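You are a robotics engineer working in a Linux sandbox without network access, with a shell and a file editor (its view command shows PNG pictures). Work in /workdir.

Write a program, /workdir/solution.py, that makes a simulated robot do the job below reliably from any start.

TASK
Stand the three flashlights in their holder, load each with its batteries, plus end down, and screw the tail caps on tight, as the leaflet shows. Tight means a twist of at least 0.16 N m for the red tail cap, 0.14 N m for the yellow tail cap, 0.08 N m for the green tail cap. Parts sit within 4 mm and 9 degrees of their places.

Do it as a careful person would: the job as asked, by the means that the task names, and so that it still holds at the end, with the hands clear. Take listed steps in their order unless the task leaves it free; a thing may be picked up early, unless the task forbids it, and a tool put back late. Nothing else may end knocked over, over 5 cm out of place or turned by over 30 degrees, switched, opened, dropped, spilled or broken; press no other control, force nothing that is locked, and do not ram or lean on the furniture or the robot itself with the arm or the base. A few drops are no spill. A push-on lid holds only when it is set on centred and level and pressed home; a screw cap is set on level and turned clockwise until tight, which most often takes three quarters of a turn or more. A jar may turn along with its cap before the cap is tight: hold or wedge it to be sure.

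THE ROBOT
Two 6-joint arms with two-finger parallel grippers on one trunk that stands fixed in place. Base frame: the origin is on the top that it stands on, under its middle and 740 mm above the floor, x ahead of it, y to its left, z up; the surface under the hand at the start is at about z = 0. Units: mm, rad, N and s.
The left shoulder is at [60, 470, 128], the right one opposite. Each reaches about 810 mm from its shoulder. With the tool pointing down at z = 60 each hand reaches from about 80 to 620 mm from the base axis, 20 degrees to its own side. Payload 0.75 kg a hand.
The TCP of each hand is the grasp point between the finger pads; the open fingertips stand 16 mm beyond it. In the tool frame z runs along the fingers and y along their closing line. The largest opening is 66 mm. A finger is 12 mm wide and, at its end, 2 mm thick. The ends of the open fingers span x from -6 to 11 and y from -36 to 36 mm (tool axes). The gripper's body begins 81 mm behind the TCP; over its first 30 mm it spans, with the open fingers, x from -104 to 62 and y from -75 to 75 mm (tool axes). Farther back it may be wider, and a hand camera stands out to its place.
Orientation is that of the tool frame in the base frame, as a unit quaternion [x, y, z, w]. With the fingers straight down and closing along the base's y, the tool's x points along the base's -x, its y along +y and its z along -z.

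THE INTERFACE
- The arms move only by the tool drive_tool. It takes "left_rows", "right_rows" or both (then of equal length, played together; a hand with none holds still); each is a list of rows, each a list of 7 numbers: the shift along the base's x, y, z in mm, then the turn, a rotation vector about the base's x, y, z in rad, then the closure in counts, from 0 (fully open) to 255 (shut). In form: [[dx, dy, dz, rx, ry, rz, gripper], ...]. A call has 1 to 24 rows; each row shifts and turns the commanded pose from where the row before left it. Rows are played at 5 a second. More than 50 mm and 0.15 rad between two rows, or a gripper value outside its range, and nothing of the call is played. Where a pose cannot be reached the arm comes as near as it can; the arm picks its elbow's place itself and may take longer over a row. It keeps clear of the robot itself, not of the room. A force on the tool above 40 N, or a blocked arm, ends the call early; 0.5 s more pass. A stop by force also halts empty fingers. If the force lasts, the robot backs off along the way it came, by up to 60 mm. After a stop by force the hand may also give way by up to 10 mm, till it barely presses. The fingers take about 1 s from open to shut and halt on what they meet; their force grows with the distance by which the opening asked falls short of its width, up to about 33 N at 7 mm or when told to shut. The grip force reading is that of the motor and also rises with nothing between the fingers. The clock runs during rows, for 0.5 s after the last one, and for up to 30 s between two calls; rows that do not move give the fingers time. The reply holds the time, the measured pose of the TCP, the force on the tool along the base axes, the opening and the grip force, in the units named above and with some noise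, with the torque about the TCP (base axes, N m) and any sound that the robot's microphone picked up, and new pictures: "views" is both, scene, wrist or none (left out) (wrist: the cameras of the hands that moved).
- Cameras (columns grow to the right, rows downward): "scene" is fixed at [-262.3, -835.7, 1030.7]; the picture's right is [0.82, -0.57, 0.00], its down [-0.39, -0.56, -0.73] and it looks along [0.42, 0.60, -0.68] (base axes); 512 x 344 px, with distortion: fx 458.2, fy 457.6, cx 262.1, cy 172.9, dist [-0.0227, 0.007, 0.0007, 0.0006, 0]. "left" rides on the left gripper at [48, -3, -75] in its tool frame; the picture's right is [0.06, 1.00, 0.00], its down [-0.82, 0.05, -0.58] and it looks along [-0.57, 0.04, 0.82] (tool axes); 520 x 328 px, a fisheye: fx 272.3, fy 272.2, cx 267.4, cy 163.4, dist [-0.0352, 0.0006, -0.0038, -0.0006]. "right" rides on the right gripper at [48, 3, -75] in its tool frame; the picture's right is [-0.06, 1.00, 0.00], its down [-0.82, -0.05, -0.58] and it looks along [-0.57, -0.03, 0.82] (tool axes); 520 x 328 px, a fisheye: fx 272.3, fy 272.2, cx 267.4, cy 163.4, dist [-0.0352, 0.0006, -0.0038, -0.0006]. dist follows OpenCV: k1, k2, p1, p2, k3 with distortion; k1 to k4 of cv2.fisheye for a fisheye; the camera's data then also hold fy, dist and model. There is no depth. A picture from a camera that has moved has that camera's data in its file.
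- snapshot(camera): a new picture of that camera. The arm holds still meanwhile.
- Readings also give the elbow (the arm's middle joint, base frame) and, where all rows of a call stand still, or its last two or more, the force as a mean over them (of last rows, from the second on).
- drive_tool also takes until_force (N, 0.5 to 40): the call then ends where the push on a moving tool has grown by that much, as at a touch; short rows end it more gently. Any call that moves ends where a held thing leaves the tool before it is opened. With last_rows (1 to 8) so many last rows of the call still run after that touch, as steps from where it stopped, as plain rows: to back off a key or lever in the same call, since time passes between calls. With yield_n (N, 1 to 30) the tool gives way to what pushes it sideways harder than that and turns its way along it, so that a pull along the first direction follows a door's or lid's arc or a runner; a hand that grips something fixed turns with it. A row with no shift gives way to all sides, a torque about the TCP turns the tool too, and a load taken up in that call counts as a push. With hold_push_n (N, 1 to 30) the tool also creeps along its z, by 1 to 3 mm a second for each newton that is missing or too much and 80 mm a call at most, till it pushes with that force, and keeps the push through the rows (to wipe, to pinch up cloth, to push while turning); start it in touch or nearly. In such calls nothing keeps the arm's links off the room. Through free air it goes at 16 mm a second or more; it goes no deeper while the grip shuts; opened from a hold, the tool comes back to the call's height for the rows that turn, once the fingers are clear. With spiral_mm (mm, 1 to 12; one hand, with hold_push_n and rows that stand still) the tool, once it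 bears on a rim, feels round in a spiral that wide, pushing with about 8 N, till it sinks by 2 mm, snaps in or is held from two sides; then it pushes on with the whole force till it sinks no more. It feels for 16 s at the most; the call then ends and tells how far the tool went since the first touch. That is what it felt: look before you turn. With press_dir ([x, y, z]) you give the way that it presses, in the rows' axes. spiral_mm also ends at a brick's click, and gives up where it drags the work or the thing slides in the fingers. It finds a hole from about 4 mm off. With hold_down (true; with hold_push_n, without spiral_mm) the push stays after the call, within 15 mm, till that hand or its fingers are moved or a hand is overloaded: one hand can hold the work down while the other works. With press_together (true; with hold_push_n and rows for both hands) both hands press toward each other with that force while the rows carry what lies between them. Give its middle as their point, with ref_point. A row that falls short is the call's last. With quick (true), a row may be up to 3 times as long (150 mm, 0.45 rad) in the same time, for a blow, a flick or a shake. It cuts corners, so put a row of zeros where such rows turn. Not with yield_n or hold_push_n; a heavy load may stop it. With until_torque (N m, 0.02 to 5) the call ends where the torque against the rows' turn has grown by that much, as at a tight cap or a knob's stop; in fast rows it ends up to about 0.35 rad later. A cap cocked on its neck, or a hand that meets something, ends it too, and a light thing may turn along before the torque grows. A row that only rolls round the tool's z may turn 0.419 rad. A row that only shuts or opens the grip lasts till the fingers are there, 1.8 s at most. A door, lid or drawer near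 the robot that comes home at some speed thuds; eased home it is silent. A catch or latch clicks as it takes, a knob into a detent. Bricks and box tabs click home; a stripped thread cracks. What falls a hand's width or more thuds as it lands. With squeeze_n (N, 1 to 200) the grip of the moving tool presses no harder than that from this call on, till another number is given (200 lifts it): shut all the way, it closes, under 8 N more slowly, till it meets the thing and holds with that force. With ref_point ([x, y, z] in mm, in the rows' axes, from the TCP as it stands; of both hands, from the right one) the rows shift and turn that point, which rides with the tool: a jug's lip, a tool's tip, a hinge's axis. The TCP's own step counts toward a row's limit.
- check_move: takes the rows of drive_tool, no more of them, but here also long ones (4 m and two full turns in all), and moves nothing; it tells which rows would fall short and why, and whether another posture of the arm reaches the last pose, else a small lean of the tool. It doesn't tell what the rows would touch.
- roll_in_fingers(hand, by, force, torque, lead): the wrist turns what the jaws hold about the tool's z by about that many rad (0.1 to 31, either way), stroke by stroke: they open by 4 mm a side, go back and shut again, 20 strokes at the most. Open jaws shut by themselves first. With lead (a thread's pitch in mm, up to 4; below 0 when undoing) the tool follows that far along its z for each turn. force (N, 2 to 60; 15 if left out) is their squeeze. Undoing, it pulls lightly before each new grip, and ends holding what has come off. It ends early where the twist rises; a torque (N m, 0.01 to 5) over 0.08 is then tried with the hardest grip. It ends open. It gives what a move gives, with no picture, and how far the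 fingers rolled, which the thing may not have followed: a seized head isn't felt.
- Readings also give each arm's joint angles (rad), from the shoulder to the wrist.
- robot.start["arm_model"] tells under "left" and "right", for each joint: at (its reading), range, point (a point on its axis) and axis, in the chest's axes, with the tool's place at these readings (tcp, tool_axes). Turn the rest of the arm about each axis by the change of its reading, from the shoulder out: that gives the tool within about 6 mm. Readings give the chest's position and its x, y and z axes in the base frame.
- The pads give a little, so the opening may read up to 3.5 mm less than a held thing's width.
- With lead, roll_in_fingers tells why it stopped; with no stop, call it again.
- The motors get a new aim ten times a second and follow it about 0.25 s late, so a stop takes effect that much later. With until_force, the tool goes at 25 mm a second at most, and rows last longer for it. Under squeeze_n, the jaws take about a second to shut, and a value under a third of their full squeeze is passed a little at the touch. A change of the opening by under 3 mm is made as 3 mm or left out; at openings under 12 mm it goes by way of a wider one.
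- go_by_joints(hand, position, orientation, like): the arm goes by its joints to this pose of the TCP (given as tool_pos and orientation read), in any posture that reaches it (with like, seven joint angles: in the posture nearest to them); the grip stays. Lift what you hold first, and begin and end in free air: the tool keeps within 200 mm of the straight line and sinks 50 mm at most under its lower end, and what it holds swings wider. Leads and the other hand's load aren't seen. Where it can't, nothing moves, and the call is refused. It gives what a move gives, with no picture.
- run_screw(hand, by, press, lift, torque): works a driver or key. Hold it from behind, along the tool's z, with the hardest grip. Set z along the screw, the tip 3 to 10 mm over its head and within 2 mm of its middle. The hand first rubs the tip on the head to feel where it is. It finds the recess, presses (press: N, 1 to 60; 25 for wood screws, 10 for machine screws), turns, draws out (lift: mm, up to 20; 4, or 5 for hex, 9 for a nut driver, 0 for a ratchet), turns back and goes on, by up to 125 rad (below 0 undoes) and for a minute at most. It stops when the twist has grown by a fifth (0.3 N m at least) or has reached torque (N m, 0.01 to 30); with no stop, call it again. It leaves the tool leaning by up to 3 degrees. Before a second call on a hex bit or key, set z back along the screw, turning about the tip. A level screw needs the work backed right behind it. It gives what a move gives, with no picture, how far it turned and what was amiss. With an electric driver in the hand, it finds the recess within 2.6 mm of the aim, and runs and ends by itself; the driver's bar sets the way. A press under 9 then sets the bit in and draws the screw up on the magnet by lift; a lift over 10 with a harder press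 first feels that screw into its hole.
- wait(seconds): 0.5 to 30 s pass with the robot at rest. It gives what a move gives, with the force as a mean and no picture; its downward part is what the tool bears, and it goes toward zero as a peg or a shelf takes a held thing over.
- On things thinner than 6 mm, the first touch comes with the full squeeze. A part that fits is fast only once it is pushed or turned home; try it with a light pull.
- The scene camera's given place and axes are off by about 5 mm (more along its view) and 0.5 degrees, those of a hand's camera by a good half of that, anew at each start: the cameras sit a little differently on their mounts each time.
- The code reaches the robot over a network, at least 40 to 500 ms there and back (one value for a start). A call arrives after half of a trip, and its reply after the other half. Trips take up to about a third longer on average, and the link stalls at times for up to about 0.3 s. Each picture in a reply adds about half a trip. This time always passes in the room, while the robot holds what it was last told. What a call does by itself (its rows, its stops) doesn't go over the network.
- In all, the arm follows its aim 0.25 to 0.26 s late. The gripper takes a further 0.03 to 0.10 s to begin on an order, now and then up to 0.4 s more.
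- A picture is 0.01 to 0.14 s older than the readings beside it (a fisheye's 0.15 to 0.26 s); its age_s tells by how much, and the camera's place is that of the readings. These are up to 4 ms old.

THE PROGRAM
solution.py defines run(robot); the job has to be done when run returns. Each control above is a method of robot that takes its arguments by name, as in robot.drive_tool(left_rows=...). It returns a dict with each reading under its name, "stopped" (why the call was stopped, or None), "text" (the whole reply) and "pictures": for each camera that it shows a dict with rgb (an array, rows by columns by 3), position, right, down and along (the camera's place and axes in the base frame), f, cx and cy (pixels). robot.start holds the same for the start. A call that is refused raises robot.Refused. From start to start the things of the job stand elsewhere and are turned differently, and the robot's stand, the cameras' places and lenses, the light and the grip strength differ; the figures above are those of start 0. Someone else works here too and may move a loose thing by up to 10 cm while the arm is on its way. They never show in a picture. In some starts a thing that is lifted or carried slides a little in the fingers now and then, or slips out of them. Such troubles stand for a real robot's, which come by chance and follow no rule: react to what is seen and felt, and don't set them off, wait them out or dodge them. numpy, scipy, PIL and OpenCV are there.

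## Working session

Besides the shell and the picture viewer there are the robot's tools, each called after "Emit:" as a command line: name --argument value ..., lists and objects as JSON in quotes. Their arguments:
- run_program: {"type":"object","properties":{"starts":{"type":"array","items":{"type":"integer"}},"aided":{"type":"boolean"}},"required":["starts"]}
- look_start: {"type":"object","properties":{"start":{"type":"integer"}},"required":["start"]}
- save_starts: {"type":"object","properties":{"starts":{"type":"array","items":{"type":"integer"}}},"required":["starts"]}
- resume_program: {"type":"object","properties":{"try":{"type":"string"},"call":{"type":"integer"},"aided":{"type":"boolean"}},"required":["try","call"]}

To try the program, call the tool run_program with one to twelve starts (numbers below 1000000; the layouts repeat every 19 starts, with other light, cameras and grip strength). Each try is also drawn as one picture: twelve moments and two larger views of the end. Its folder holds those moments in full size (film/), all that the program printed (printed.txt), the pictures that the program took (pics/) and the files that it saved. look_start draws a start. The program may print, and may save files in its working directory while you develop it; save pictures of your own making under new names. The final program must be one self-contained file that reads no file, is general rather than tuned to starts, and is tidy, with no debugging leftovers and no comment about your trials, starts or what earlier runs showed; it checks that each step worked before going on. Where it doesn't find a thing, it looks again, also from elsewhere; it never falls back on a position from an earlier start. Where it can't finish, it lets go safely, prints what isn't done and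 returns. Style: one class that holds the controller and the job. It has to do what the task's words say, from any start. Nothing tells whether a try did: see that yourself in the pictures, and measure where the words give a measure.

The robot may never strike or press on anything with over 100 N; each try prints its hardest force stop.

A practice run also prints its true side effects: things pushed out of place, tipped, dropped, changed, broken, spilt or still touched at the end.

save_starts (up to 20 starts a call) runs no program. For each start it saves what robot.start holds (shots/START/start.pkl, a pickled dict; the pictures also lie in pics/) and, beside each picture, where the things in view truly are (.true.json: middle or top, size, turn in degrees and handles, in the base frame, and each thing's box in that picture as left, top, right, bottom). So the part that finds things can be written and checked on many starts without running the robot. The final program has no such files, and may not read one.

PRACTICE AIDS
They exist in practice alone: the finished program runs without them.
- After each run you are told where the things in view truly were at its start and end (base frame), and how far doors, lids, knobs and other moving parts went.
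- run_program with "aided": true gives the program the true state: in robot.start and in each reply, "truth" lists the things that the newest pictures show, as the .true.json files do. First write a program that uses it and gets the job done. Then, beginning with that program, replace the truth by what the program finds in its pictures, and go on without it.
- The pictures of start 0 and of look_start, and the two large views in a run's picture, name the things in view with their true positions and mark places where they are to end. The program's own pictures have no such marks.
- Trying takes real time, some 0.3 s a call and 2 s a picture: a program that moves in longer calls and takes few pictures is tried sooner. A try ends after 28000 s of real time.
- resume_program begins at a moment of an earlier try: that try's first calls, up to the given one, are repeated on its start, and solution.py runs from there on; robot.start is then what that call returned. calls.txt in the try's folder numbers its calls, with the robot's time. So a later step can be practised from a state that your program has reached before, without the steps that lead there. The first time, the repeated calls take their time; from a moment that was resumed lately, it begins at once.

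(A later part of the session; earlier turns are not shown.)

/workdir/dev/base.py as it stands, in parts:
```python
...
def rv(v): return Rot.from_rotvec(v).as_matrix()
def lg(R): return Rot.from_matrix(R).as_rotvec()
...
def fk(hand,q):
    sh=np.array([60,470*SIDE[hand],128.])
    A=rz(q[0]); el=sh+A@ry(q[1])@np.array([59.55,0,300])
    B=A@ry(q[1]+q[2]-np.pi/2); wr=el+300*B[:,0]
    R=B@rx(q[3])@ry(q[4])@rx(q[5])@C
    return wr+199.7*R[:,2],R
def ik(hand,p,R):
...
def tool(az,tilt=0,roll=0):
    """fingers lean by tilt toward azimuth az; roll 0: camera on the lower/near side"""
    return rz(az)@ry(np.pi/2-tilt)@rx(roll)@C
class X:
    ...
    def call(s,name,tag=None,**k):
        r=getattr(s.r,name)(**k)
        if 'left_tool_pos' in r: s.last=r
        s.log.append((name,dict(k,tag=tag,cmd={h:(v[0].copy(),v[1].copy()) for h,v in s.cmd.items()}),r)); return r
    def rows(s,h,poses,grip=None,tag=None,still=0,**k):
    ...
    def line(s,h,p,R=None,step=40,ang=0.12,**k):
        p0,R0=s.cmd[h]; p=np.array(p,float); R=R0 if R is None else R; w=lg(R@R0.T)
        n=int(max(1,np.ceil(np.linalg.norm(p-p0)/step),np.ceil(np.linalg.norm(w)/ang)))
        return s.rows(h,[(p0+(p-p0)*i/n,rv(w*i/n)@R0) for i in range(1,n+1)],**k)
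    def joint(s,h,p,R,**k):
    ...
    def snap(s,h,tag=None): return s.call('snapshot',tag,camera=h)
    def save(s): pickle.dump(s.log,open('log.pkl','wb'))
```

```bash
cd /workdir; python3 - <<'E'
import sys; sys.path.insert(0,'/workdir/dev')
from base import *
np.set_printoptions(suppress=True,linewidth=200)
L=pickle.load(open('runs/003_start0/log.pkl','rb'))
for n,k,r in L[1:12]:
    if n!='drive_tool': continue
    print(len(k['left_rows']),k['cmd']['left'][0],[l for l in r['text'].split('\n') if not l.startswith(('right','chest'))])
print(r.keys())
E
```

```text
3 [333. 150. 300.] ['time: 1.2', 'left_tool_pos: [335.2, 147.1, 288.8]', 'left_orientation: [-0.001, 1.0, 0.015, -0.014]', 'left_contact_force: [-1.6, 0.6, -4.8]', 'left_moment: [-0.13, -0.16, 0.01]', 'left_opening: 66.0', 'left_finger_force: 0.1', 'left_joint angles: [0.864, 0.305, 0.0, 0.953, 0.002, 1.923, 0.864]', 'left_elbow: [154.9, 358.1, 396.0]', "left joints allow a turn about the tool's z of: [3.84, -2.094]"]
7 [490. 130. 250.] ['time: 3.2', 'left_tool_pos: [489.0, 129.7, 255.2]', 'left_orientation: [0.17, 0.962, -0.043, 0.21]', 'left_contact_force: [-1.5, 1.7, 1.3]', 'left_mean force: [-0.12, -0.13, 1.77]', 'left_moment: [0.09, 0.24, 0.02]', 'left_opening: 66.0', 'left_finger_force: 0.1', 'left_joint angles: [0.723, 0.407, 0.0, 0.976, -0.145, 1.353, 0.374]', 'left_elbow: [190.0, 355.0, 379.8]', "left joints allow a turn about the tool's z of: [3.316, -2.618]"]
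5 [440. 130. 150.] ['time: 5.1', 'left_tool_pos: [439.9, 130.8, 141.7]', 'left_orientation: [0.171, 0.964, -0.034, 0.2]', 'left_contact_force: [7.4, -7.0, 1.6]', 'left_mean force: [6.81, -6.8, 0.77]', 'left_moment: [0.11, 0.15, 0.03]', 'left_opening: 66.0', 'left_finger_force: 0.0', 'left_joint angles: [0.798, 0.3, 0.0, 1.511, -0.213, 0.969, 0.532]', 'left_elbow: [162.2, 366.0, 396.8]', "left joints allow a turn about the tool's z of: [3.491, -2.443]"]
5 [440.  10. 150.] ['time: 7.1', 'left_tool_pos: [436.9, 13.2, 150.2]', 'left_orientation: [0.172, 0.962, -0.04, 0.21]', 'left_contact_force: [-7.3, 10.7, -3.4]', 'left_mean force: [-6.45, 9.46, -2.9]', 'left_moment: [-0.23, -0.06, -0.05]', 'left_opening: 66.0', 'left_finger_force: 0.1', 'left_joint angles: [0.96, 0.613, 0.0, 0.983, -0.253, 1.194, 0.658]', 'left_elbow: [187.2, 288.9, 339.2]', "left joints allow a turn about the tool's z of: [3.665, -2.269]"]
8 [380. 200. 300.] ['time: 9.9', 'left_tool_pos: [385.8, 196.7, 295.5]', 'left_orientation: [0.294, 0.951, -0.033, 0.084]', 'left_contact_force: [6.4, -5.9, 4.0]', 'left_mean force: [6.34, -5.94, 4.5]', 'left_moment: [-0.11, -0.21, 0.05]', 'left_opening: 66.0', 'left_finger_force: 0.0', 'left_joint angles: [0.7, 0.133, 0.0, 1.189, -0.005, 1.639, 0.098]', 'left_elbow: [135.1, 406.0, 418.0]', "left joints allow a turn about the tool's z of: [3.142, -2.967]"]
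dict_keys(['stopped', 'text', 'time', 'left_tool_pos', 'left_orientation', 'left_contact_force', 'left_mean force', 'left_moment', 'left_opening', 'left_finger_force', 'left_joint angles', 'left_elbow', 'right_tool_pos', 'right_orientation', 'right_contact_force', 'right_mean force', 'right_moment', 'right_opening', 'right_finger_force', 'right_joint angles', 'right_elbow', "left joints allow a turn about the tool's z of", 'chest position', 'chest axes', 'truth', 'pictures'])
```

```bash
cd /workdir; cat >> dev/base.py <<'E'
def look(target,az,tilt,dist,roll=0):
    """TCP pose whose camera sees target 15 deg off tool z at distance dist"""
    R=tool(az,tilt,roll); d=R@np.array([-np.sin(0.3),0,np.cos(0.3)])
    return np.array(target,float)-dist*d-R@np.array([48,0,-75.]),R
E
cat > dev/e2.py <<'E'

def run(robot):
    x=X(robot); h='left'
    def err(tag):
        q=x.q(h); qc=min(ik(h,*x.cmd[h]),key=lambda a:np.abs(a-q).sum())
        print(tag,(qc*1000).round(),((qc-q)*1000).round(),x.last['left_contact_force'],x.last['time']); return qc
    try:
        err('start')
        x.line(h,x.cmd[h][0],still=3); err('still')
        x.line('left',[333,150,290]); err('up')
        x.call('wait',seconds=1); err('w1'); x.call('wait',seconds=3); err('w3')
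        for p in ([440,130,250],[440,130,150],[400,50,150],[350,250,300]):
            x.joint(h,p,tool(-0.5,0.3)); qc=err('go')
            x.call('wait',seconds=1); err('w1'); x.call('wait',seconds=3); err('w3')
            x.rows(h,[fk(h,qc+a*(-1)**(i//2)*np.array([.6,1,1,1.5,1.2,1])) for i,a in enumerate(np.repeat([.04,.032,.024,.016,.008,0],2))]); err('dither')
            x.call('wait',seconds=1); err('w1')
        x.joint(h,*look([305,-40,10],-0.8,0.5,270),still=2); qc=err('look'); x.snap(h,'sweep-1')
        for j in range(6):
            for a in (20,40,60,50,40,30,20,10,0,-20,-40,-60,-50,-40,-30,-20,-10,0):
                q=qc.copy(); q[j]+=a/1000
                x.rows(h,[fk(h,q)],still=1,tag='sweep'); err(f'j{j} {a}')
                if a in(60,40,20,-60,-40,-20): x.snap(h,f'sweep{j}')
    finally:
        x.save()
E
cat dev/base.py dev/e2.py > solution.py
```

```text
(no output)
```

Emit:
run_program --starts '[0]'

```text
start 0: the program crashed; ended at 15 s after 8 calls; force stops 0; side effects: none; picture: runs/004_start0/film.png
truly, at the start (base frame, mm): flashlight holder middle [309.0, -76.0, 14.0], turned -87.0 degrees; red flashlight middle [181.0, -400.0, 84.0], turned -123.0 degrees; d cell middle [256.0, 227.0, 22.0], turned -116.0 degrees; d cell middle [230.0, 174.0, 22.0], turned -116.0 degrees; yellow flashlight middle [142.0, -18.0, 98.0], turned 9.0 degrees; c cell middle [141.0, -162.0, 18.0], turned -94.0 degrees; c cell middle [138.0, -213.0, 18.0], turned -94.0 degrees; c cell middle [134.0, -265.0, 18.0], turned -94.0 degrees; green flashlight middle [201.0, 92.0, 73.0], turned 47.0 degrees; penlight cell middle [294.0, 307.0, 12.0], turned -116.0 degrees; penlight cell middle [277.0, 271.0, 12.0], turned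 -116.0 degrees; red tail cap middle [414.0, 241.0, 12.0], turned 117.0 degrees; yellow tail cap middle [320.0, -360.0, 12.0], turned -141.0 degrees; green tail cap middle [461.0, -121.0, 12.0], turned -170.0 degrees; battery rest middle [260.0, 235.0, 4.0], turned -116.0 degrees; flashlight leaflet middle [628.0, -12.0, 133.0], turned -97.0 degrees
truly, at the end (base frame, mm): flashlight holder middle [309.0, -76.0, 14.0], turned -87.0 degrees; red flashlight middle [181.0, -400.0, 84.0], turned -123.0 degrees; d cell middle [256.0, 227.0, 22.0], turned -116.0 degrees; d cell middle [230.0, 174.0, 22.0], turned -116.0 degrees; yellow flashlight middle [142.0, -18.0, 98.0], turned 9.0 degrees; c cell middle [141.0, -162.0, 18.0], turned -94.0 degrees; c cell middle [138.0, -213.0, 18.0], turned -94.0 degrees; c cell middle [134.0, -265.0, 18.0], turned -94.0 degrees; green flashlight middle [201.0, 92.0, 73.0], turned 47.0 degrees; penlight cell middle [294.0, 307.0, 12.0], turned -116.0 degrees; penlight cell middle [277.0, 271.0, 12.0], turned -116.0 degrees; red tail cap middle [414.0, 241.0, 12.0], turned 117.0 degrees; yellow tail cap middle [320.0, -360.0, 12.0], turned -141.0 degrees; green tail cap middle [461.0, -121.0, 12.0], turned -170.0 degrees; flashlight leaflet middle [628.0, -12.0, 133.0], turned -97.0 degrees; battery rest middle [260.0, 235.0, 4.0], turned -116.0 degrees
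start [-909.  309. 1209.   -0. 1636. -907.] [-0. -2.  1. -0. -3.  1.] [0.4, -0.1, -0.2] 0.0
still [-909.  309. 1209.   -0. 1636. -907.] [-0. -2.  3.  2. -3.  1.] [-2.8, 2.8, -1.9] 1.4
up [-865.  266. 1007.    0. 1881. -863.] [ -5. -36.  16.   2.  -9.  -3.] [-1.2, 0.8, -4.8] 2.6
w1 [-865.  266. 1007.    0. 1881. -863.] [ -5. -36.  19.   2. -13.  -3.] [-1.1, 0.0, -4.8] 4.3
w3 [-865.  266. 1007.    0. 1881. -863.] [ -6. -34.  23.   2. -14.  -3.] [1.4, -2.6, -2.2] 7.9
go [-760.  343. 1060.   77. 1449. -258.] [ -6.   8.  16.  18. -19.  -7.] [2.2, -2.5, 4.4] 9.5
w1 [-760.  343. 1060.   77. 1449. -258.] [ -6.   4.  15.  16. -15.  -8.] [-0.6, -0.8, 3.2] 11.2
w3 [-760.  343. 1060.   77. 1449. -258.] [ -6.   4.  13.  16. -14.  -8.] [-1.1, 0.5, 1.6] 14.8
Traceback (most recent call last):
  File "solution.py", line 98, in run
    x.rows(h,[fk(h,qc+a*(-1)**(i//2)*np.array([.6,1,1,1.5,1.2,1])) for i,a in enumerate(np.repeat([.04,.032,.024,.016,.008,0],2))]); err('dither')
    ~~~~~~^^^^^^^^^^^^^^^^^^^^^^^^^^^^^^^^^^^^^^^^^^^^^^^^^^^^^^^^^^^^^^^^^^^^^^^^^^^^^^^^^^^^^^^^^^^^^^^^^^^^^^^^^^^^^^^^^^^^^^^^^
  File "solution.py", line 62, in rows
    r=s.call('drive_tool',tag,**{h+'_rows':rows[i:i+24]},**kk)
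  File "solution.py", line 49, in call
    r=getattr(s.r,name)(**k)
Refused: row 3 steps farther than a row can; nothing moved
```

```bash
cd /workdir; sed -i 's/np.repeat(\[.04,.032,.024,.016,.008,0\],2)/np.repeat([.024,.024,.018,.012,.006,0],2)/; s/np.array(\[.6,1,1,1.5,1.2,1\])/np.array([.6,1,-1,1.3,1.2,.6])/' dev/e2.py; cat dev/base.py dev/e2.py > solution.py
```

```text
(no output)
```

Emit:
run_program --starts '[0]' --aided true

```text
start 0: the program ran to its end; ended at 181 s after 194 calls; force stops 0; side effects: none; picture: runs/005_start0/film.png
truly, at the start (base frame, mm): flashlight holder middle [309.0, -76.0, 14.0], turned -87.0 degrees; red flashlight middle [181.0, -400.0, 84.0], turned -123.0 degrees; d cell middle [256.0, 227.0, 22.0], turned -116.0 degrees; d cell middle [230.0, 174.0, 22.0], turned -116.0 degrees; yellow flashlight middle [142.0, -18.0, 98.0], turned 9.0 degrees; c cell middle [141.0, -162.0, 18.0], turned -94.0 degrees; c cell middle [138.0, -213.0, 18.0], turned -94.0 degrees; c cell middle [134.0, -265.0, 18.0], turned -94.0 degrees; green flashlight middle [201.0, 92.0, 73.0], turned 47.0 degrees; penlight cell middle [294.0, 307.0, 12.0], turned -116.0 degrees; penlight cell middle [277.0, 271.0, 12.0], turned -116.0 degrees; red tail cap middle [414.0, 241.0, 12.0], turned 117.0 degrees; yellow tail cap middle [320.0, -360.0, 12.0], turned -141.0 degrees; green tail cap middle [461.0, -121.0, 12.0], turned -170.0 degrees; battery rest middle [260.0, 235.0, 4.0], turned -116.0 degrees; flashlight leaflet middle [628.0, -12.0, 133.0], turned -97.0 degrees
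truly, at the end (base frame, mm): flashlight holder middle [309.0, -76.0, 14.0], turned -87.0 degrees; red flashlight middle [181.0, -400.0, 84.0], turned -123.0 degrees; d cell middle [256.0, 227.0, 22.0], turned -116.0 degrees; d cell middle [230.0, 174.0, 22.0], turned -116.0 degrees; yellow flashlight middle [142.0, -18.0, 98.0], turned 9.0 degrees; c cell middle [141.0, -162.0, 18.0], turned -94.0 degrees; c cell middle [138.0, -213.0, 18.0], turned -94.0 degrees; c cell middle [134.0, -265.0, 18.0], turned -94.0 degrees; green flashlight middle [201.0, 92.0, 73.0], turned 47.0 degrees; red tail cap middle [414.0, 241.0, 12.0], turned 117.0 degrees; yellow tail cap middle [320.0, -360.0, 12.0], turned -141.0 degrees; green tail cap middle [461.0, -121.0, 12.0], turned -170.0 degrees; battery rest middle [260.0, 235.0, 4.0], turned -116.0 degrees; battery rest middle [138.0, -213.0, 4.0], turned -94.0 degrees; flashlight leaflet middle [628.0, -12.0, 133.0], turned -97.0 degrees
792.  -666.] [ -5.  11.  -5.  18.   3. -18.] [0.6, -2.3, 1.4] 154.5
j4 -40 [-1305.    88.  1791.   316.   802.  -666.] [ -5.  11.  -5.  16.   4. -18.] [0.2, 1.2, 0.4] 155.6
j4 -30 [-1305.    88.  1791.   316.   812.  -666.] [ -5.  11.  -5.  21.   4. -22.] [0.5, -0.1, -0.8] 156.9
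j4 -20 [-1305.    88.  1791.   316.   822.  -666.] [ -5.  11.  -5.  19.   7. -22.] [1.7, -1.8, 0.3] 157.9
j4 -10 [-1305.    88.  1791.   316.   832.  -666.] [ -5.  11.  -7.  14.   1. -15.] [-0.4, 1.8, -0.6] 159.2
j4 0 [-1305.    88.  1791.   316.   842.  -666.] [ -3.  11.  -7.  12.   2. -15.] [0.6, -1.1, 0.1] 160.2
j5 20 [-1305.    88.  1791.   316.   842.  -646.] [ -3.  11.  -7.  18.  -4. -18.] [-1.2, 3.6, -1.3] 161.2
j5 40 [-1305.    88.  1791.   316.   842.  -626.] [ -3.   9.  -5.  18.  -4. -19.] [-0.3, 1.0, 0.4] 162.5
j5 60 [-1305.    88.  1791.   316.   842.  -606.] [ -3.   9.  -5.  21.  -3. -20.] [0.4, 1.4, 0.0] 163.7
j5 50 [-1305.    88.  1791.   316.   842.  -616.] [ -3.   9.  -5.  21.  -3. -21.] [-0.6, -0.8, 1.0] 165.0
j5 40 [-1305.    88.  1791.   316.   842.  -626.] [ -3.   9.  -5.  21.  -3. -20.] [0.4, -0.8, 0.3] 166.0
j5 30 [-1305.    88.  1791.   316.   842.  -636.] [ -3.   9.  -5.  21.  -1. -22.] [0.4, 1.1, -0.1] 167.2
j5 20 [-1305.    88.  1791.   316.   842.  -646.] [ -3.   9.  -5.  21.  -1. -19.] [0.4, -1.8, 2.5] 168.3
j5 10 [-1305.    88.  1791.   316.   842.  -656.] [ -3.   9.  -5.  21.  -1. -22.] [-0.5, 0.7, -0.4] 169.5
j5 0 [-1305.    88.  1791.   316.   842.  -666.] [ -3.   9.  -5.  21.  -1. -22.] [-1.4, 0.1, 1.9] 170.6
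j5 -20 [-1305.    88.  1791.   316.   842.  -686.] [ -3.   9.  -5.  14.  -1. -19.] [-0.4, 1.3, -0.3] 171.6
j5 -40 [-1305.    88.  1791.   316.   842.  -706.] [ -3.   9.  -5.  14.  -4. -20.] [-0.4, 2.2, -0.8] 172.8
j5 -60 [-1305.    88.  1791.   316.   842.  -726.] [ -3.   9.  -5.  16.  -1. -19.] [-0.7, 0.7, -0.4] 174.0
j5 -50 [-1305.    88.  1791.   316.   842.  -716.] [ -5.   9.  -5.  19.  -1. -21.] [-0.6, -0.4, -0.2] 175.2
j5 -40 [-1305.    88.  1791.   316.   842.  -706.] [ -5.   9.  -5.  19.  -1. -17.] [1.3, -0.3, 0.7] 176.3
j5 -30 [-1305.    88.  1791.   316.   842.  -696.] [ -5.   9.  -5.  19.  -1. -15.] [0.4, -0.9, 0.1] 177.5
j5 -20 [-1305.    88.  1791.   316.   842.  -686.] [ -5.   9.  -7.  19.  -1. -14.] [1.2, -0.7, 0.9] 178.6
j5 -10 [-1305.    88.  1791.   316.   842.  -676.] [ -5.   9.  -7.  19.  -1. -15.] [0.5, -1.0, 1.0] 179.8
j5 0 [-1305.    88.  1791.   316.   842.  -666.] [ -5.   9.  -7.  19.  -1. -17.] [-0.5, 0.4, 1.2] 180.8
```

```bash
cd /workdir; sed -n 1,80p runs/005_start0/printed.txt | sed 's/\. / /g; s/  */ /g' | awk -F'[][]' '{print $1,$4,"|",$6}'
```

```text
start  -0 -2 1 -0 -3 1. | 0.4, -0.1, -0.2
still  -0 -2 3 2 -3 1. | -2.8, 2.8, -1.9
up   -5 -36 16 2 -9 -3. | -1.2, 0.8, -4.8
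w1   -5 -36 19 2 -13 -3. | -1.1, 0.0, -4.8
w3   -6 -34 23 2 -14 -3. | 1.4, -2.6, -2.2
go   -6 8 16 18 -19 -7. | 2.2, -2.5, 4.4
w1   -6 4 15 16 -15 -8. | -0.6, -0.8, 3.2
w3   -6 4 13 16 -14 -8. | -1.1, 0.5, 1.6
dither   -8 -6 4 16 -12 -14. | -4.7, 5.1, -3.3
w1   -8 -6 6 16 -12 -14. | -4.5, 4.0, -2.0
go   -8 -7 4 24 -14 -21. | 5.3, -4.5, 1.3
w1   -8 -7 0 22 -11 -21. | 4.1, -3.2, 1.3
w3   -8 -7 -1 22 -9 -21. | 2.7, -2.2, 1.4
dither   -8 -2 -8 13 -6 -14. | 2.2, -2.5, 1.4
w1   -8 -2 -8 13 -6 -14. | 1.5, -1.3, 1.2
go   -7 16 -25 14 11 -14. | -5.7, 8.1, -2.7
w1   -6 13 -18 12 8 -12. | -5.6, 7.9, -3.2
w3   -6 13 -16 12 6 -12. | -3.5, 4.6, -0.7
dither   -6 2 -11 8 4 -11. | -2.1, 4.1, -2.1
w1   -6 2 -9 8 2 -11. | -2.0, 3.2, -0.5
go   -6 -26 25 13 -6 -0. | 5.2, -4.2, 3.4
w1   -6 -21 20 15 -6 -9. | 4.8, -5.1, 3.1
w3   -8 -19 16 15 -6 -9. | 4.3, -4.2, 2.2
dither  -11 -9 16 13 -17 -14. | 2.0, -1.3, 2.1
w1  -11 -9 16 13 -17 -14. | 0.9, -0.1, 0.6
look   -6 18 -3 19 -3 -22. | -0.1, -1.5, 2.8
j0 20   -6 18 -5 18 2 -18. | -0.6, -1.4, 2.2
j0 40   0 18 -7 11 2 -13. | -0.3, 1.5, 1.6
j0 60   -4 18 -7 14 6 -18. | -0.2, -1.3, 2.2
j0 50   -5 16 -7 12 4 -12. | -0.6, 2.9, -0.3
j0 40   -3 15 -7 11 2 -13. | -0.9, 0.3, 1.4
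j0 30  -10 15 -7 18 2 -18. | -0.3, 2.4, 0.1
j0 20   -7 15 -7 18 2 -15. | 0.1, 3.0, 0.2
j0 10   -9 15 -7 18 -3 -22. | -1.7, 5.1, -2.2
j0 0   -6 15 -5 12 -3 -15. | 0.3, -0.4, 1.6
j0 -20   -9 15 -7 16 -3 -20. | 0.0, 1.3, 0.7
j0 -40  -10 15 -7 16 -3 -18. | 0.4, -0.3, 1.2
j0 -60  -11 13 -7 21 -3 -27. | 0.0, 0.1, -0.3
j0 -50   -1 13 -7 12 -3 -17. | -0.2, -2.4, 2.3
j0 -40   -5 13 -7 16 -3 -22. | -0.8, 3.9, -0.8
j0 -30   -5 13 -5 19 -3 -25. | -0.9, 4.0, -1.2
j0 -20   -2 13 -7 14 -1 -18. | 0.3, -1.6, 2.9
j0 -10   -4 13 -7 19 -1 -24. | -2.2, 2.3, -0.4
j0 0   -3 13 -7 16 -1 -22. | -1.1, -1.8, 2.0
j1 20   -5 22 -7 18 1 -24. | -0.2, -0.3, 3.4
j1 40   -5 20 -7 18 4 -24. | 0.2, 1.7, 1.2
j1 60   -5 19 -7 14 -1 -12. | 0.5, 1.3, 1.9
j1 50   -5 9 -7 14 1 -17. | -0.6, -1.5, -0.3
j1 40   -5 -1 -7 14 -1 -15. | 0.9, -3.4, 1.1
j1 30   -5 -11 -7 19 -3 -18. | 1.0, -3.8, -0.9
j1 20   -3 -14 -7 11 -1 -13. | 1.7, -2.8, -1.2
j1 10   -3 -15 -7 16 -3 -13. | 1.3, -1.4, -3.7
j1 0   -3 -15 -7 14 -3 -13. | 0.8, -3.3, -2.0
j1 -20   -3 -12 -7 18 -3 -18. | 2.3, -5.4, -0.7
j1 -40   -3 -17 -5 18 -4 -18. | 0.0, -2.5, -2.5
j1 -60   -3 -14 -3 18 -3 -18. | -0.1, -4.3, -0.4
j1 -50   -3 -4 -3 18 -3 -18. | 0.7, -1.2, -1.6
j1 -40   -3 8 -3 18 -3 -18. | 0.1, -0.4, -0.9
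j1 -30   -3 18 -3 18 -3 -17. | -0.7, 1.7, 0.7
j1 -20   -3 21 -5 12 1 -12. | 0.1, 0.0, 2.5
j1 -10   -3 15 -5 12 1 -10. | 0.4, 3.6, -1.0
j1 0   -3 20 -5 18 1 -22. | -1.3, 2.9, 0.7
j2 20   -3 18 3 18 1 -22. | 1.2, -1.3, 2.5
j2 40   -3 18 -2 18 1 -22. | 0.3, -2.2, 3.2
j2 60   -3 18 1 18 1 -20. | 1.3, -1.8, 2.7
j2 50   -5 18 -9 21 1 -24. | -1.5, 5.8, -0.3
j2 40   -5 16 -10 21 -1 -24. | -0.7, 6.0, -1.5
j2 30   -5 16 -15 19 -3 -22. | -2.2, 6.8, -2.4
j2 20   -5 16 -11 19 -1 -20. | -1.4, 7.4, -2.6
j2 10   -5 15 -16 16 -1 -18. | -1.4, 5.9, -1.6
j2 0   -5 15 -14 16 -1 -18. | -2.0, 6.0, -2.7
j2 -20   -5 15 -20 16 -1 -18. | -1.2, 5.9, -1.8
j2 -40   -5 15 -8 16 -4 -17. | -2.4, 7.4, -3.0
j2 -60   -5 15 -11 19 -4 -17. | -2.5, 7.3, -2.2
j2 -50   -5 13 -3 16 1 -13. | 0.7, -3.1, 2.7
j2 -40   -3 13 6 14 -1 -12. | -0.7, -2.8, 2.8
j2 -30   -3 13 0 19 -3 -20. | 0.5, 1.2, -0.4
j2 -20   -3 13 6 18 -3 -17. | 0.5, -1.7, 2.8
j2 -10   -3 13 3 18 -3 -17. | 0.8, -3.7, 2.5
j2 0   -3 13 4 18 -3 -15. | 0.2, -2.4, 2.4
```

```bash
cd /workdir; sed -n 81,118p runs/005_start0/printed.txt | sed 's/\. / /g; s/  */ /g' | awk -F'[][]' '{print $1,$4,"|",$6}'; python3 - <<'E'
import sys; sys.path.insert(0,'/workdir/dev')
from base import *
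np.set_printoptions(suppress=True,linewidth=200)
L=pickle.load(open('runs/005_start0/log.pkl','rb'))
R=Rot.from_quat(L[0][2]['left_orientation']).as_matrix(); R2=R.copy()
for n,k,r in L[1:32]:
    if n!='drive_tool': continue
    rows=np.array(k['left_rows'])
    R=rv(rows[:,3:6].sum(0))@R
    for w in rows[:,3:6]: R2=rv(w)@R2
    Rm=Rot.from_quat(r['left_orientation']).as_matrix()
    print(len(rows),(lg(R@Rm.T)*1000).round(),(lg(R2@Rm.T)*1000).round(), (k['cmd']['left'][0]-r['left_tool_pos']).round(1))
E
```

```text
j3 20   -3 13 2 27 -3 -20. | 0.6, -0.1, 0.2
j3 40   -3 13 -1 19 -1 -20. | 0.9, -2.8, 3.3
j3 60   -3 13 -1 18 -1 -20. | -0.1, -0.7, 1.6
j3 50   -3 13 -1 10 -1 -20. | 0.1, 0.4, 0.9
j3 40   -3 13 -1 17 -1 -25. | -0.9, 3.0, -0.5
j3 30   -3 13 -3 9 -1 -17. | -0.5, -3.8, 2.7
j3 20   -3 13 -3 17 -1 -20. | 0.0, 1.1, 0.7
j3 10   -3 13 -3 12 1 -22. | -0.3, -1.9, 2.5
j3 0   -3 11 -3 14 1 -17. | -0.7, 2.9, -0.4
j3 -20   -3 11 -3 13 1 -20. | -0.4, 0.8, 0.5
j3 -40   -3 11 -3 11 1 -18. | -0.2, -1.4, 2.0
j3 -60   -5 11 -3 10 1 -15. | 0.2, -1.8, 2.7
j3 -50   -3 11 -5 16 1 -13. | 0.8, -2.8, 2.2
j3 -40   -5 11 -5 23 1 -20. | -0.1, -0.8, 1.3
j3 -30   -5 11 -5 26 -3 -20. | -1.5, 3.8, -1.5
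j3 -20   -5 11 -5 17 -3 -13. | 0.2, 0.6, 0.5
j3 -10   -5 11 -5 23 -3 -18. | 0.1, 2.3, -1.9
j3 0   -3 11 -5 19 -3 -18. | 0.6, -2.0, 1.4
j4 20   -3 11 -5 18 9 -18. | 1.7, -3.2, 0.5
j4 40   -3 11 -5 14 4 -13. | 1.0, 0.3, 0.0
j4 60   -3 11 -5 14 3 -17. | 0.1, -0.1, 0.1
j4 50   -3 11 -5 14 -7 -15. | -0.8, 0.9, 1.2
j4 40   -3 11 -5 14 -8 -17. | -1.1, 2.1, 0.3
j4 30   -3 11 -5 12 -11 -15. | -1.0, 1.5, 0.1
j4 20   -3 11 -5 16 -11 -20. | -1.6, 3.0, -0.8
j4 10   -3 11 -5 16 -5 -17. | -1.4, 0.2, 0.7
j4 0   -1 11 -5 12 -8 -12. | 0.0, -0.7, 0.5
j4 -20   -5 11 -5 23 -7 -24. | -0.6, -0.8, 0.8
j4 -40   -5 11 -5 14 -8 -12. | 0.1, -0.5, 1.6
j4 -60   -5 11 -5 19 -7 -20. | -0.4, -0.3, 0.0
j4 -50   -5 11 -5 18 3 -18. | 0.6, -2.3, 1.4
j4 -40   -5 11 -5 16 4 -18. | 0.2, 1.2, 0.4
j4 -30   -5 11 -5 21 4 -22. | 0.5, -0.1, -0.8
j4 -20   -5 11 -5 19 7 -22. | 1.7, -1.8, 0.3
j4 -10   -5 11 -7 14 1 -15. | -0.4, 1.8, -0.6
j4 0   -3 11 -7 12 2 -15. | 0.6, -1.1, 0.1
j5 20   -3 11 -7 18 -4 -18. | -1.2, 3.6, -1.3
j5 40   -3 9 -5 18 -4 -19. | -0.3, 1.0, 0.4
4 [0. 0. 0.] [0. 0. 0.] [ 0.1  0.1 -0.2]
3 [-22. -20.  -2.] [-22. -20.  -2.] [-5.   3.4 10.8]
5 [  6. -13.   8.] [12. -7.  3.] [ 2.  -0.9 -7.6]
12 [ -6. -24.  13.] [  1. -18.   8.] [ 0.4 -1.2  2.5]
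3 [ -8. -32.  13.] [ -2. -26.   8.] [ 1.6 -0.9  3.1]
12 [-11. -23.   8.] [ -5. -17.   3.] [ 1.1 -3.3  3.7]
3 [  1. -14.   9.] [ 8. -8.  4.] [ 0.7 -4.3 -0.3]
12 [ -7. -14.   6.] [ 0. -8.  1.] [-0.3 -2.5  2.4]
7 [ -1. -20.   3.] [  5. -13.  -2.] [-5.   4.7  1.4]
12 [ -5. -16.   9.] [  1. -10.   4.] [-1.5 -0.7 -1.9]
10 [ 10. -10.   8.] [10. -7.  7.] [ 0.9 -2.5 -6.1]
2 [14. -7.  6.] [14. -5.  6.] [ 1.  -1.9 -5.7]
2 [13. -4.  8.] [14. -2.  7.] [ 2.1 -1.2 -5.4]
2 [14. -4.  8.] [14. -1.  8.] [ 1.2 -1.3 -5.2]
```

```bash
cd /workdir; cat >> dev/base.py <<'E'
def show(ims,name='v/a.png',cols=2,f=1.5):
    ims=[cv2.resize(np.ascontiguousarray(i),None,fx=f,fy=f,interpolation=cv2.INTER_CUBIC) for i in ims]
    h=max(i.shape[0] for i in ims); w=max(i.shape[1] for i in ims)
    ims=[np.pad(i,((0,h-i.shape[0]),(0,w-i.shape[1]),(0,0))) for i in ims]
    while len(ims)%cols: ims.append(ims[0]*0)
    cv2.imwrite(name,np.vstack([np.hstack(ims[i:i+cols]) for i in range(0,len(ims),cols)])[...,::-1])
E
cat > dev/e3.py <<'E'

def run(robot):
    x=X(robot)
    T={}
    for t in robot.start['truth']: T.setdefault(t['name'],[]).append(np.array(t['centre']))
    def v(h,tag,tg,az,tilt,dist,roll=0):
        r=x.joint(h,*look(tg,az,tilt,dist,roll),still=2)
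        if r: x.snap(h,tag)
    try:
        h='left'
        x.line(h,[333,150,290])
        v(h,'red_socket',[305,4,20],-0.8,0.3,170)
        v(h,'red_socket',[305,4,20],-1.1,0.7,170)
        v(h,'holder',[309,-60,10],-0.9,0.6,260)
        x.joint(h,[400,200,200],tool(-0.7,0))
        v(h,'red_cap',[414,241,12],-0.6,0.0,160)
        v(h,'red_cap',[414,241,12],-0.6,0.6,160)
        x.joint(h,[330,230,200],tool(-0.7,0))
        v(h,'cells',[250,215,20],-0.5,-0.1,170)
        v(h,'cells',[285,290,12],-0.5,-0.1,150)
        x.joint(h,[300,200,260],tool(-0.9,0))
        v(h,'green',[201,92,147],-1.2,0.1,135)
        v(h,'green',[201,92,120],-1.2,0.8,170)
        x.joint(h,[300,200,280],tool(-0.9,0.3))
        v(h,'yellow',[142,-18,196],-1.4,0.5,145)
        x.joint(h,[330,180,260],tool(-1.3,1.2))
        h='right'
        x.line(h,[395,-400,280])
        v(h,'holder',[309,-90,10],0.9,0.5,260)
        v(h,'green_socket',[313,-155,20],0.9,0.1,170)
        x.joint(h,[250,-300,280],tool(1.0,0))
        v(h,'c',[138,-213,18],1.0,0.0,290)
        x.joint(h,[250,-380,280],tool(0.5,0))
        v(h,'red',[181,-400,168],0.5,-0.1,140)
        x.joint(h,[350,-300,280],tool(0.8,0.3))
        # the hands look at each other
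        x.joint(h,[340,-60,300],tool(1.5,1.85),still=2); x.snap(h,'other'); x.snap('left','other')
        x.joint('left',[360,90,200],tool(-0.9,0.0,0.9),still=2); x.joint(h,[380,-90,260],tool(1.5,1.4),still=2); x.snap(h,'other')
        x.joint('left',[360,90,200],tool(-0.9,0.0,-0.67),still=2); x.snap(h,'other')
        x.rows('left',[x.cmd['left']],grip=255,still=5); x.snap(h,'other'); x.snap('left','shut')
        x.snap('scene')
    finally:
        x.save()
E
cat dev/base.py dev/e3.py > solution.py
```

```text
(no output)
```

Emit:
run_program --starts '[0]' --aided true

```text
start 0: the program ran to its end; ended at 64 s after 50 calls; force stops 0; side effects: none; picture: runs/006_start0/film.png
truly, at the start (base frame, mm): flashlight holder middle [309.0, -76.0, 14.0], turned -87.0 degrees; red flashlight middle [181.0, -400.0, 84.0], turned -123.0 degrees; d cell middle [256.0, 227.0, 22.0], turned -116.0 degrees; d cell middle [230.0, 174.0, 22.0], turned -116.0 degrees; yellow flashlight middle [142.0, -18.0, 98.0], turned 9.0 degrees; c cell middle [141.0, -162.0, 18.0], turned -94.0 degrees; c cell middle [138.0, -213.0, 18.0], turned -94.0 degrees; c cell middle [134.0, -265.0, 18.0], turned -94.0 degrees; green flashlight middle [201.0, 92.0, 73.0], turned 47.0 degrees; penlight cell middle [294.0, 307.0, 12.0], turned -116.0 degrees; penlight cell middle [277.0, 271.0, 12.0], turned -116.0 degrees; red tail cap middle [414.0, 241.0, 12.0], turned 117.0 degrees; yellow tail cap middle [320.0, -360.0, 12.0], turned -141.0 degrees; green tail cap middle [461.0, -121.0, 12.0], turned -170.0 degrees; battery rest middle [260.0, 235.0, 4.0], turned -116.0 degrees; flashlight leaflet middle [628.0, -12.0, 133.0], turned -97.0 degrees
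truly, at the end (base frame, mm): flashlight holder middle [309.0, -76.0, 14.0], turned -87.0 degrees; red flashlight middle [181.0, -400.0, 84.0], turned -123.0 degrees; d cell middle [256.0, 227.0, 22.0], turned -116.0 degrees; d cell middle [230.0, 174.0, 22.0], turned -116.0 degrees; yellow flashlight middle [142.0, -18.0, 98.0], turned 9.0 degrees; c cell middle [141.0, -162.0, 18.0], turned -94.0 degrees; c cell middle [138.0, -213.0, 18.0], turned -94.0 degrees; c cell middle [134.0, -265.0, 18.0], turned -94.0 degrees; green flashlight middle [137.0, 36.0, 14.0], turned -142.0 degrees; penlight cell middle [294.0, 307.0, 12.0], turned -116.0 degrees; penlight cell middle [277.0, 271.0, 12.0], turned -116.0 degrees; red tail cap middle [414.0, 241.0, 12.0], turned 117.0 degrees; yellow tail cap middle [320.0, -360.0, 12.0], turned -141.0 degrees; battery rest middle [260.0, 235.0, 4.0], turned -116.0 degrees; flashlight leaflet middle [628.0, -12.0, 133.0], turned -97.0 degrees; battery rest middle [138.0, -213.0, 4.0], turned -94.0 degrees
```

```bash
cd /workdir; python3 - <<'E'
import sys; sys.path.insert(0,'/workdir/dev')
from base import *
L=pickle.load(open('runs/006_start0/log.pkl','rb'))
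S=[(k['tag'],list(r['pictures'].values())[0]) for n,k,r in L if n=='snapshot']
print([(i,t) for i,(t,p) in enumerate(S)])
show([p['rgb'] for t,p in S[:12]],'v/a.png',3,1.1)
show([p['rgb'] for t,p in S[12:]],'v/b.png',3,1.1)
E
```

```text
[(0, 'red_socket'), (1, 'red_socket'), (2, 'holder'), (3, 'red_cap'), (4, 'red_cap'), (5, 'cells'), (6, 'cells'), (7, 'green'), (8, 'green'), (9, 'yellow'), (10, 'holder'), (11, 'green_socket'), (12, 'c'), (13, 'red'), (14, 'other'), (15, 'other'), (16, 'other'), (17, 'other'), (18, 'other'), (19, 'shut'), (20, None)]
```

View /workdir/v/a.png

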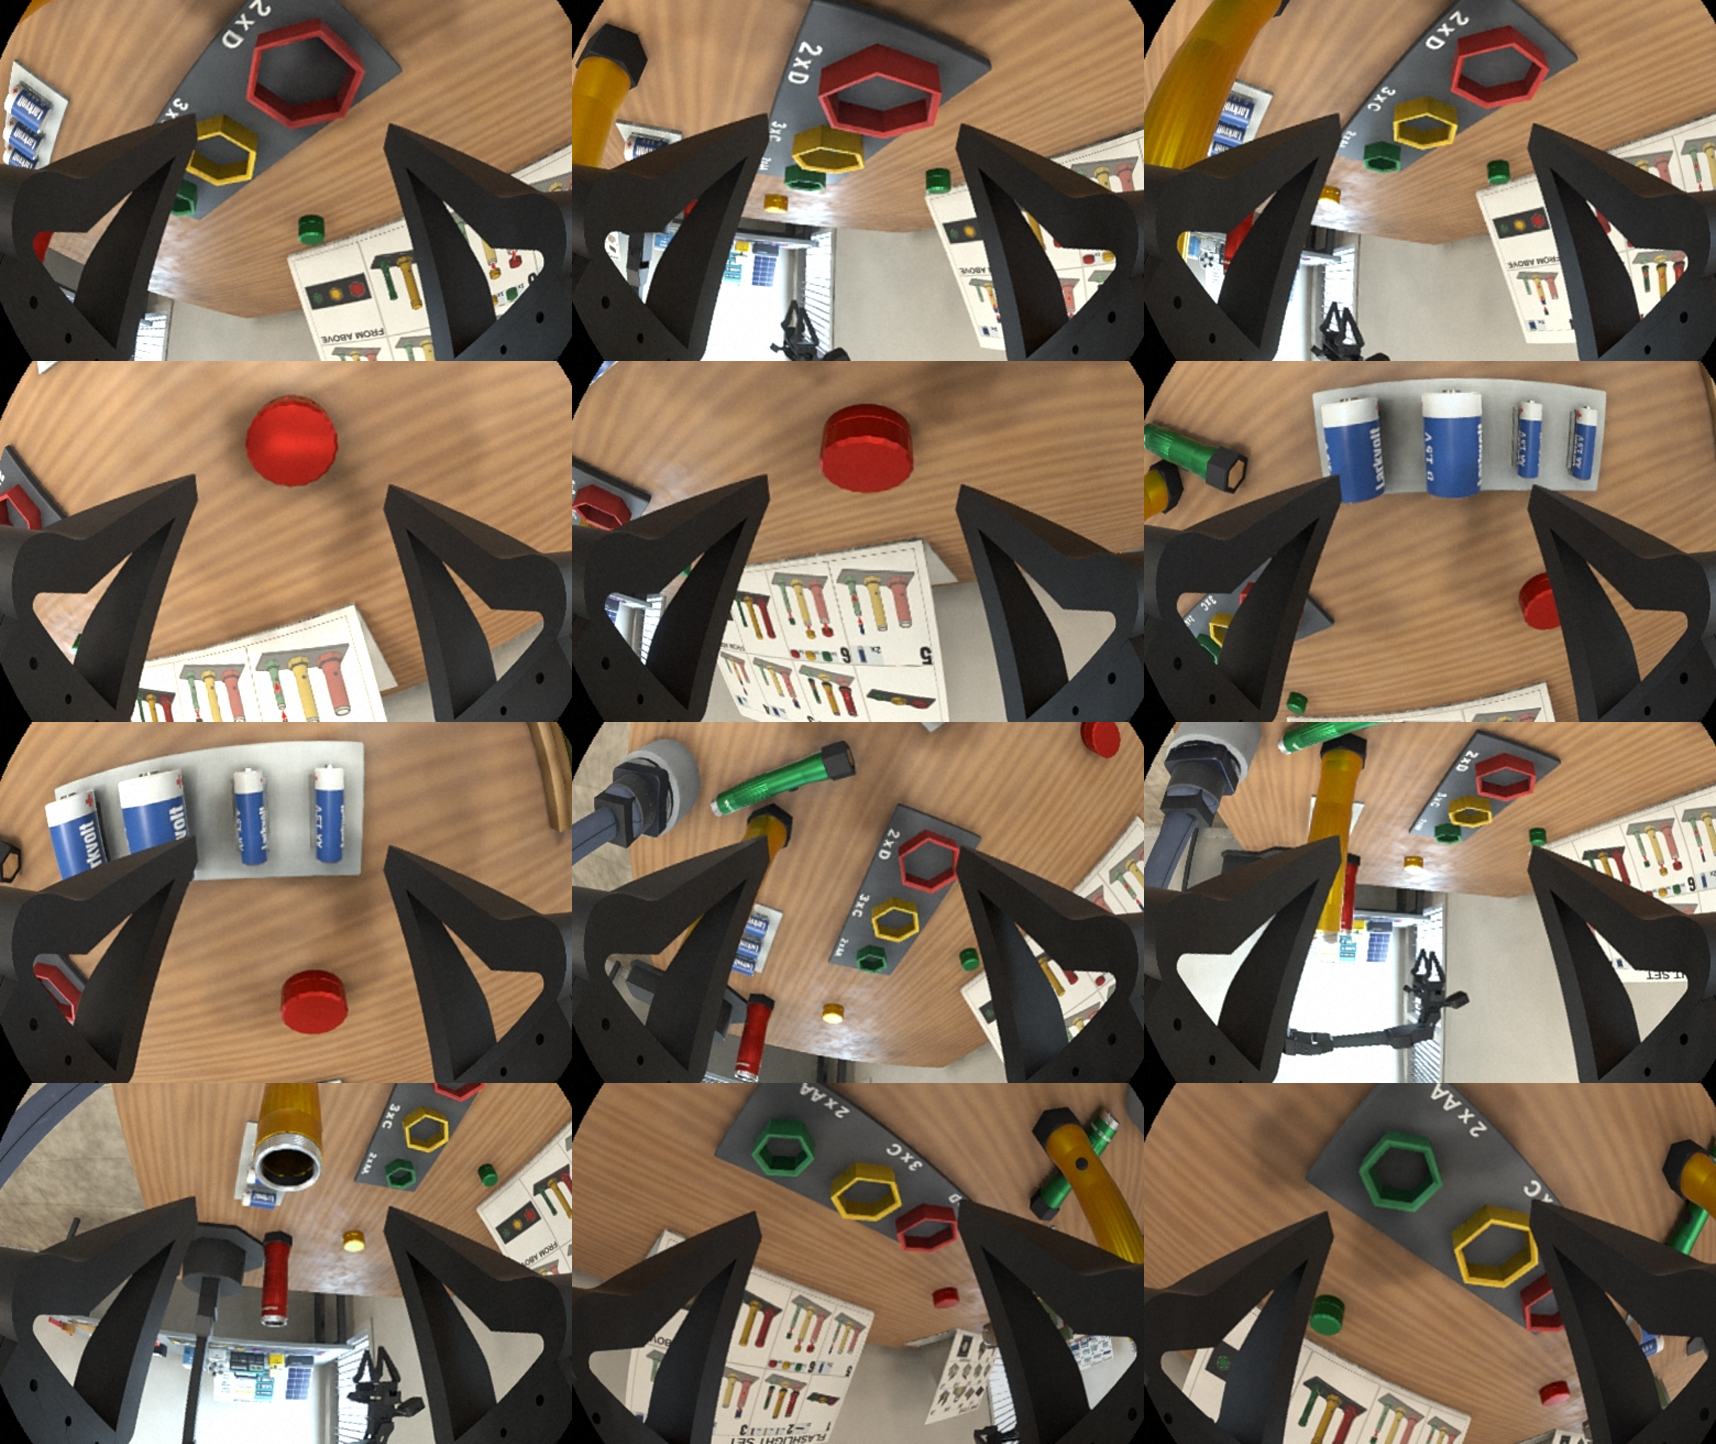

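View /workdir/v/b.png

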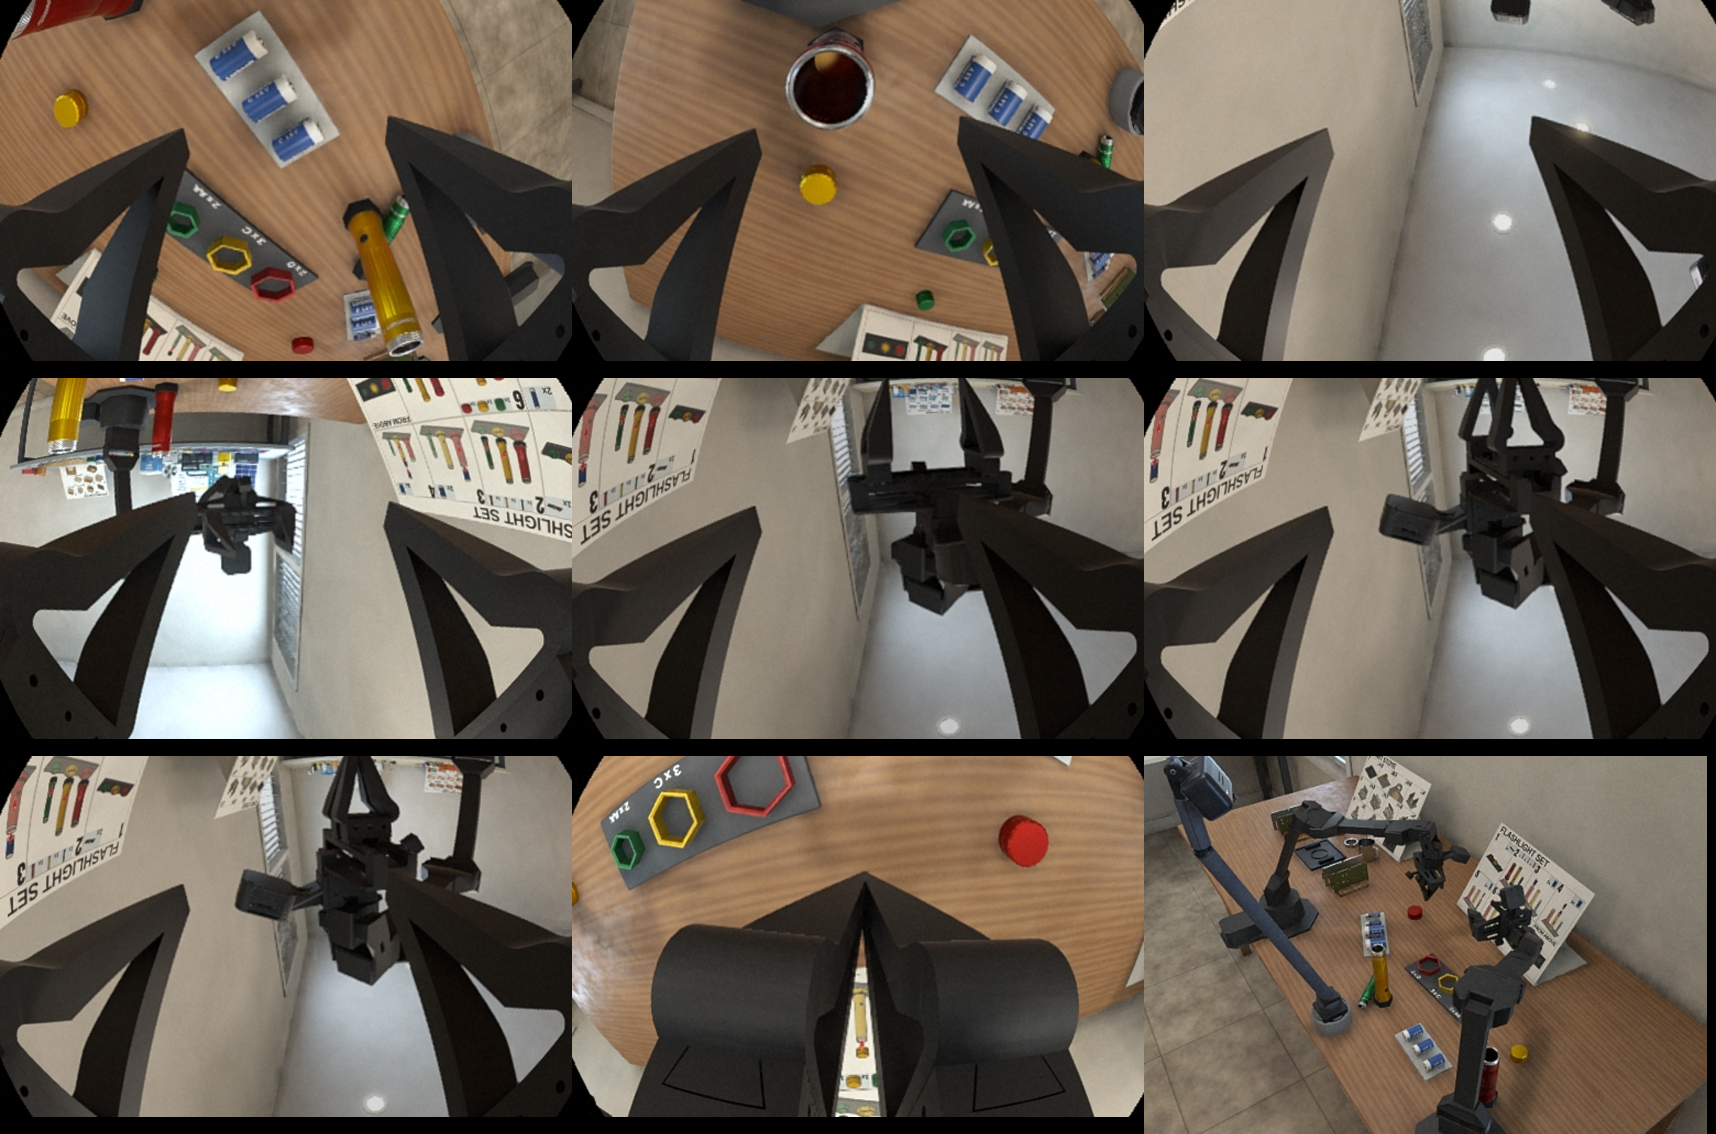

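```bash
cd /workdir; python3 - <<'E'
import sys; sys.path.insert(0,'/workdir/dev')
from base import *
L=pickle.load(open('runs/006_start0/log.pkl','rb'))
S=[list(r['pictures'].values())[0]['rgb'] for n,k,r in L if n=='snapshot']
show([S[0][0:130,210:340],S[9][0:130,200:330],S[13][10:140,170:300],S[11][20:150,170:300],S[4][10:140,200:330],S[6][20:150,190:320]],'v/a.png',3,4)
E
```

```text
(no output)
```

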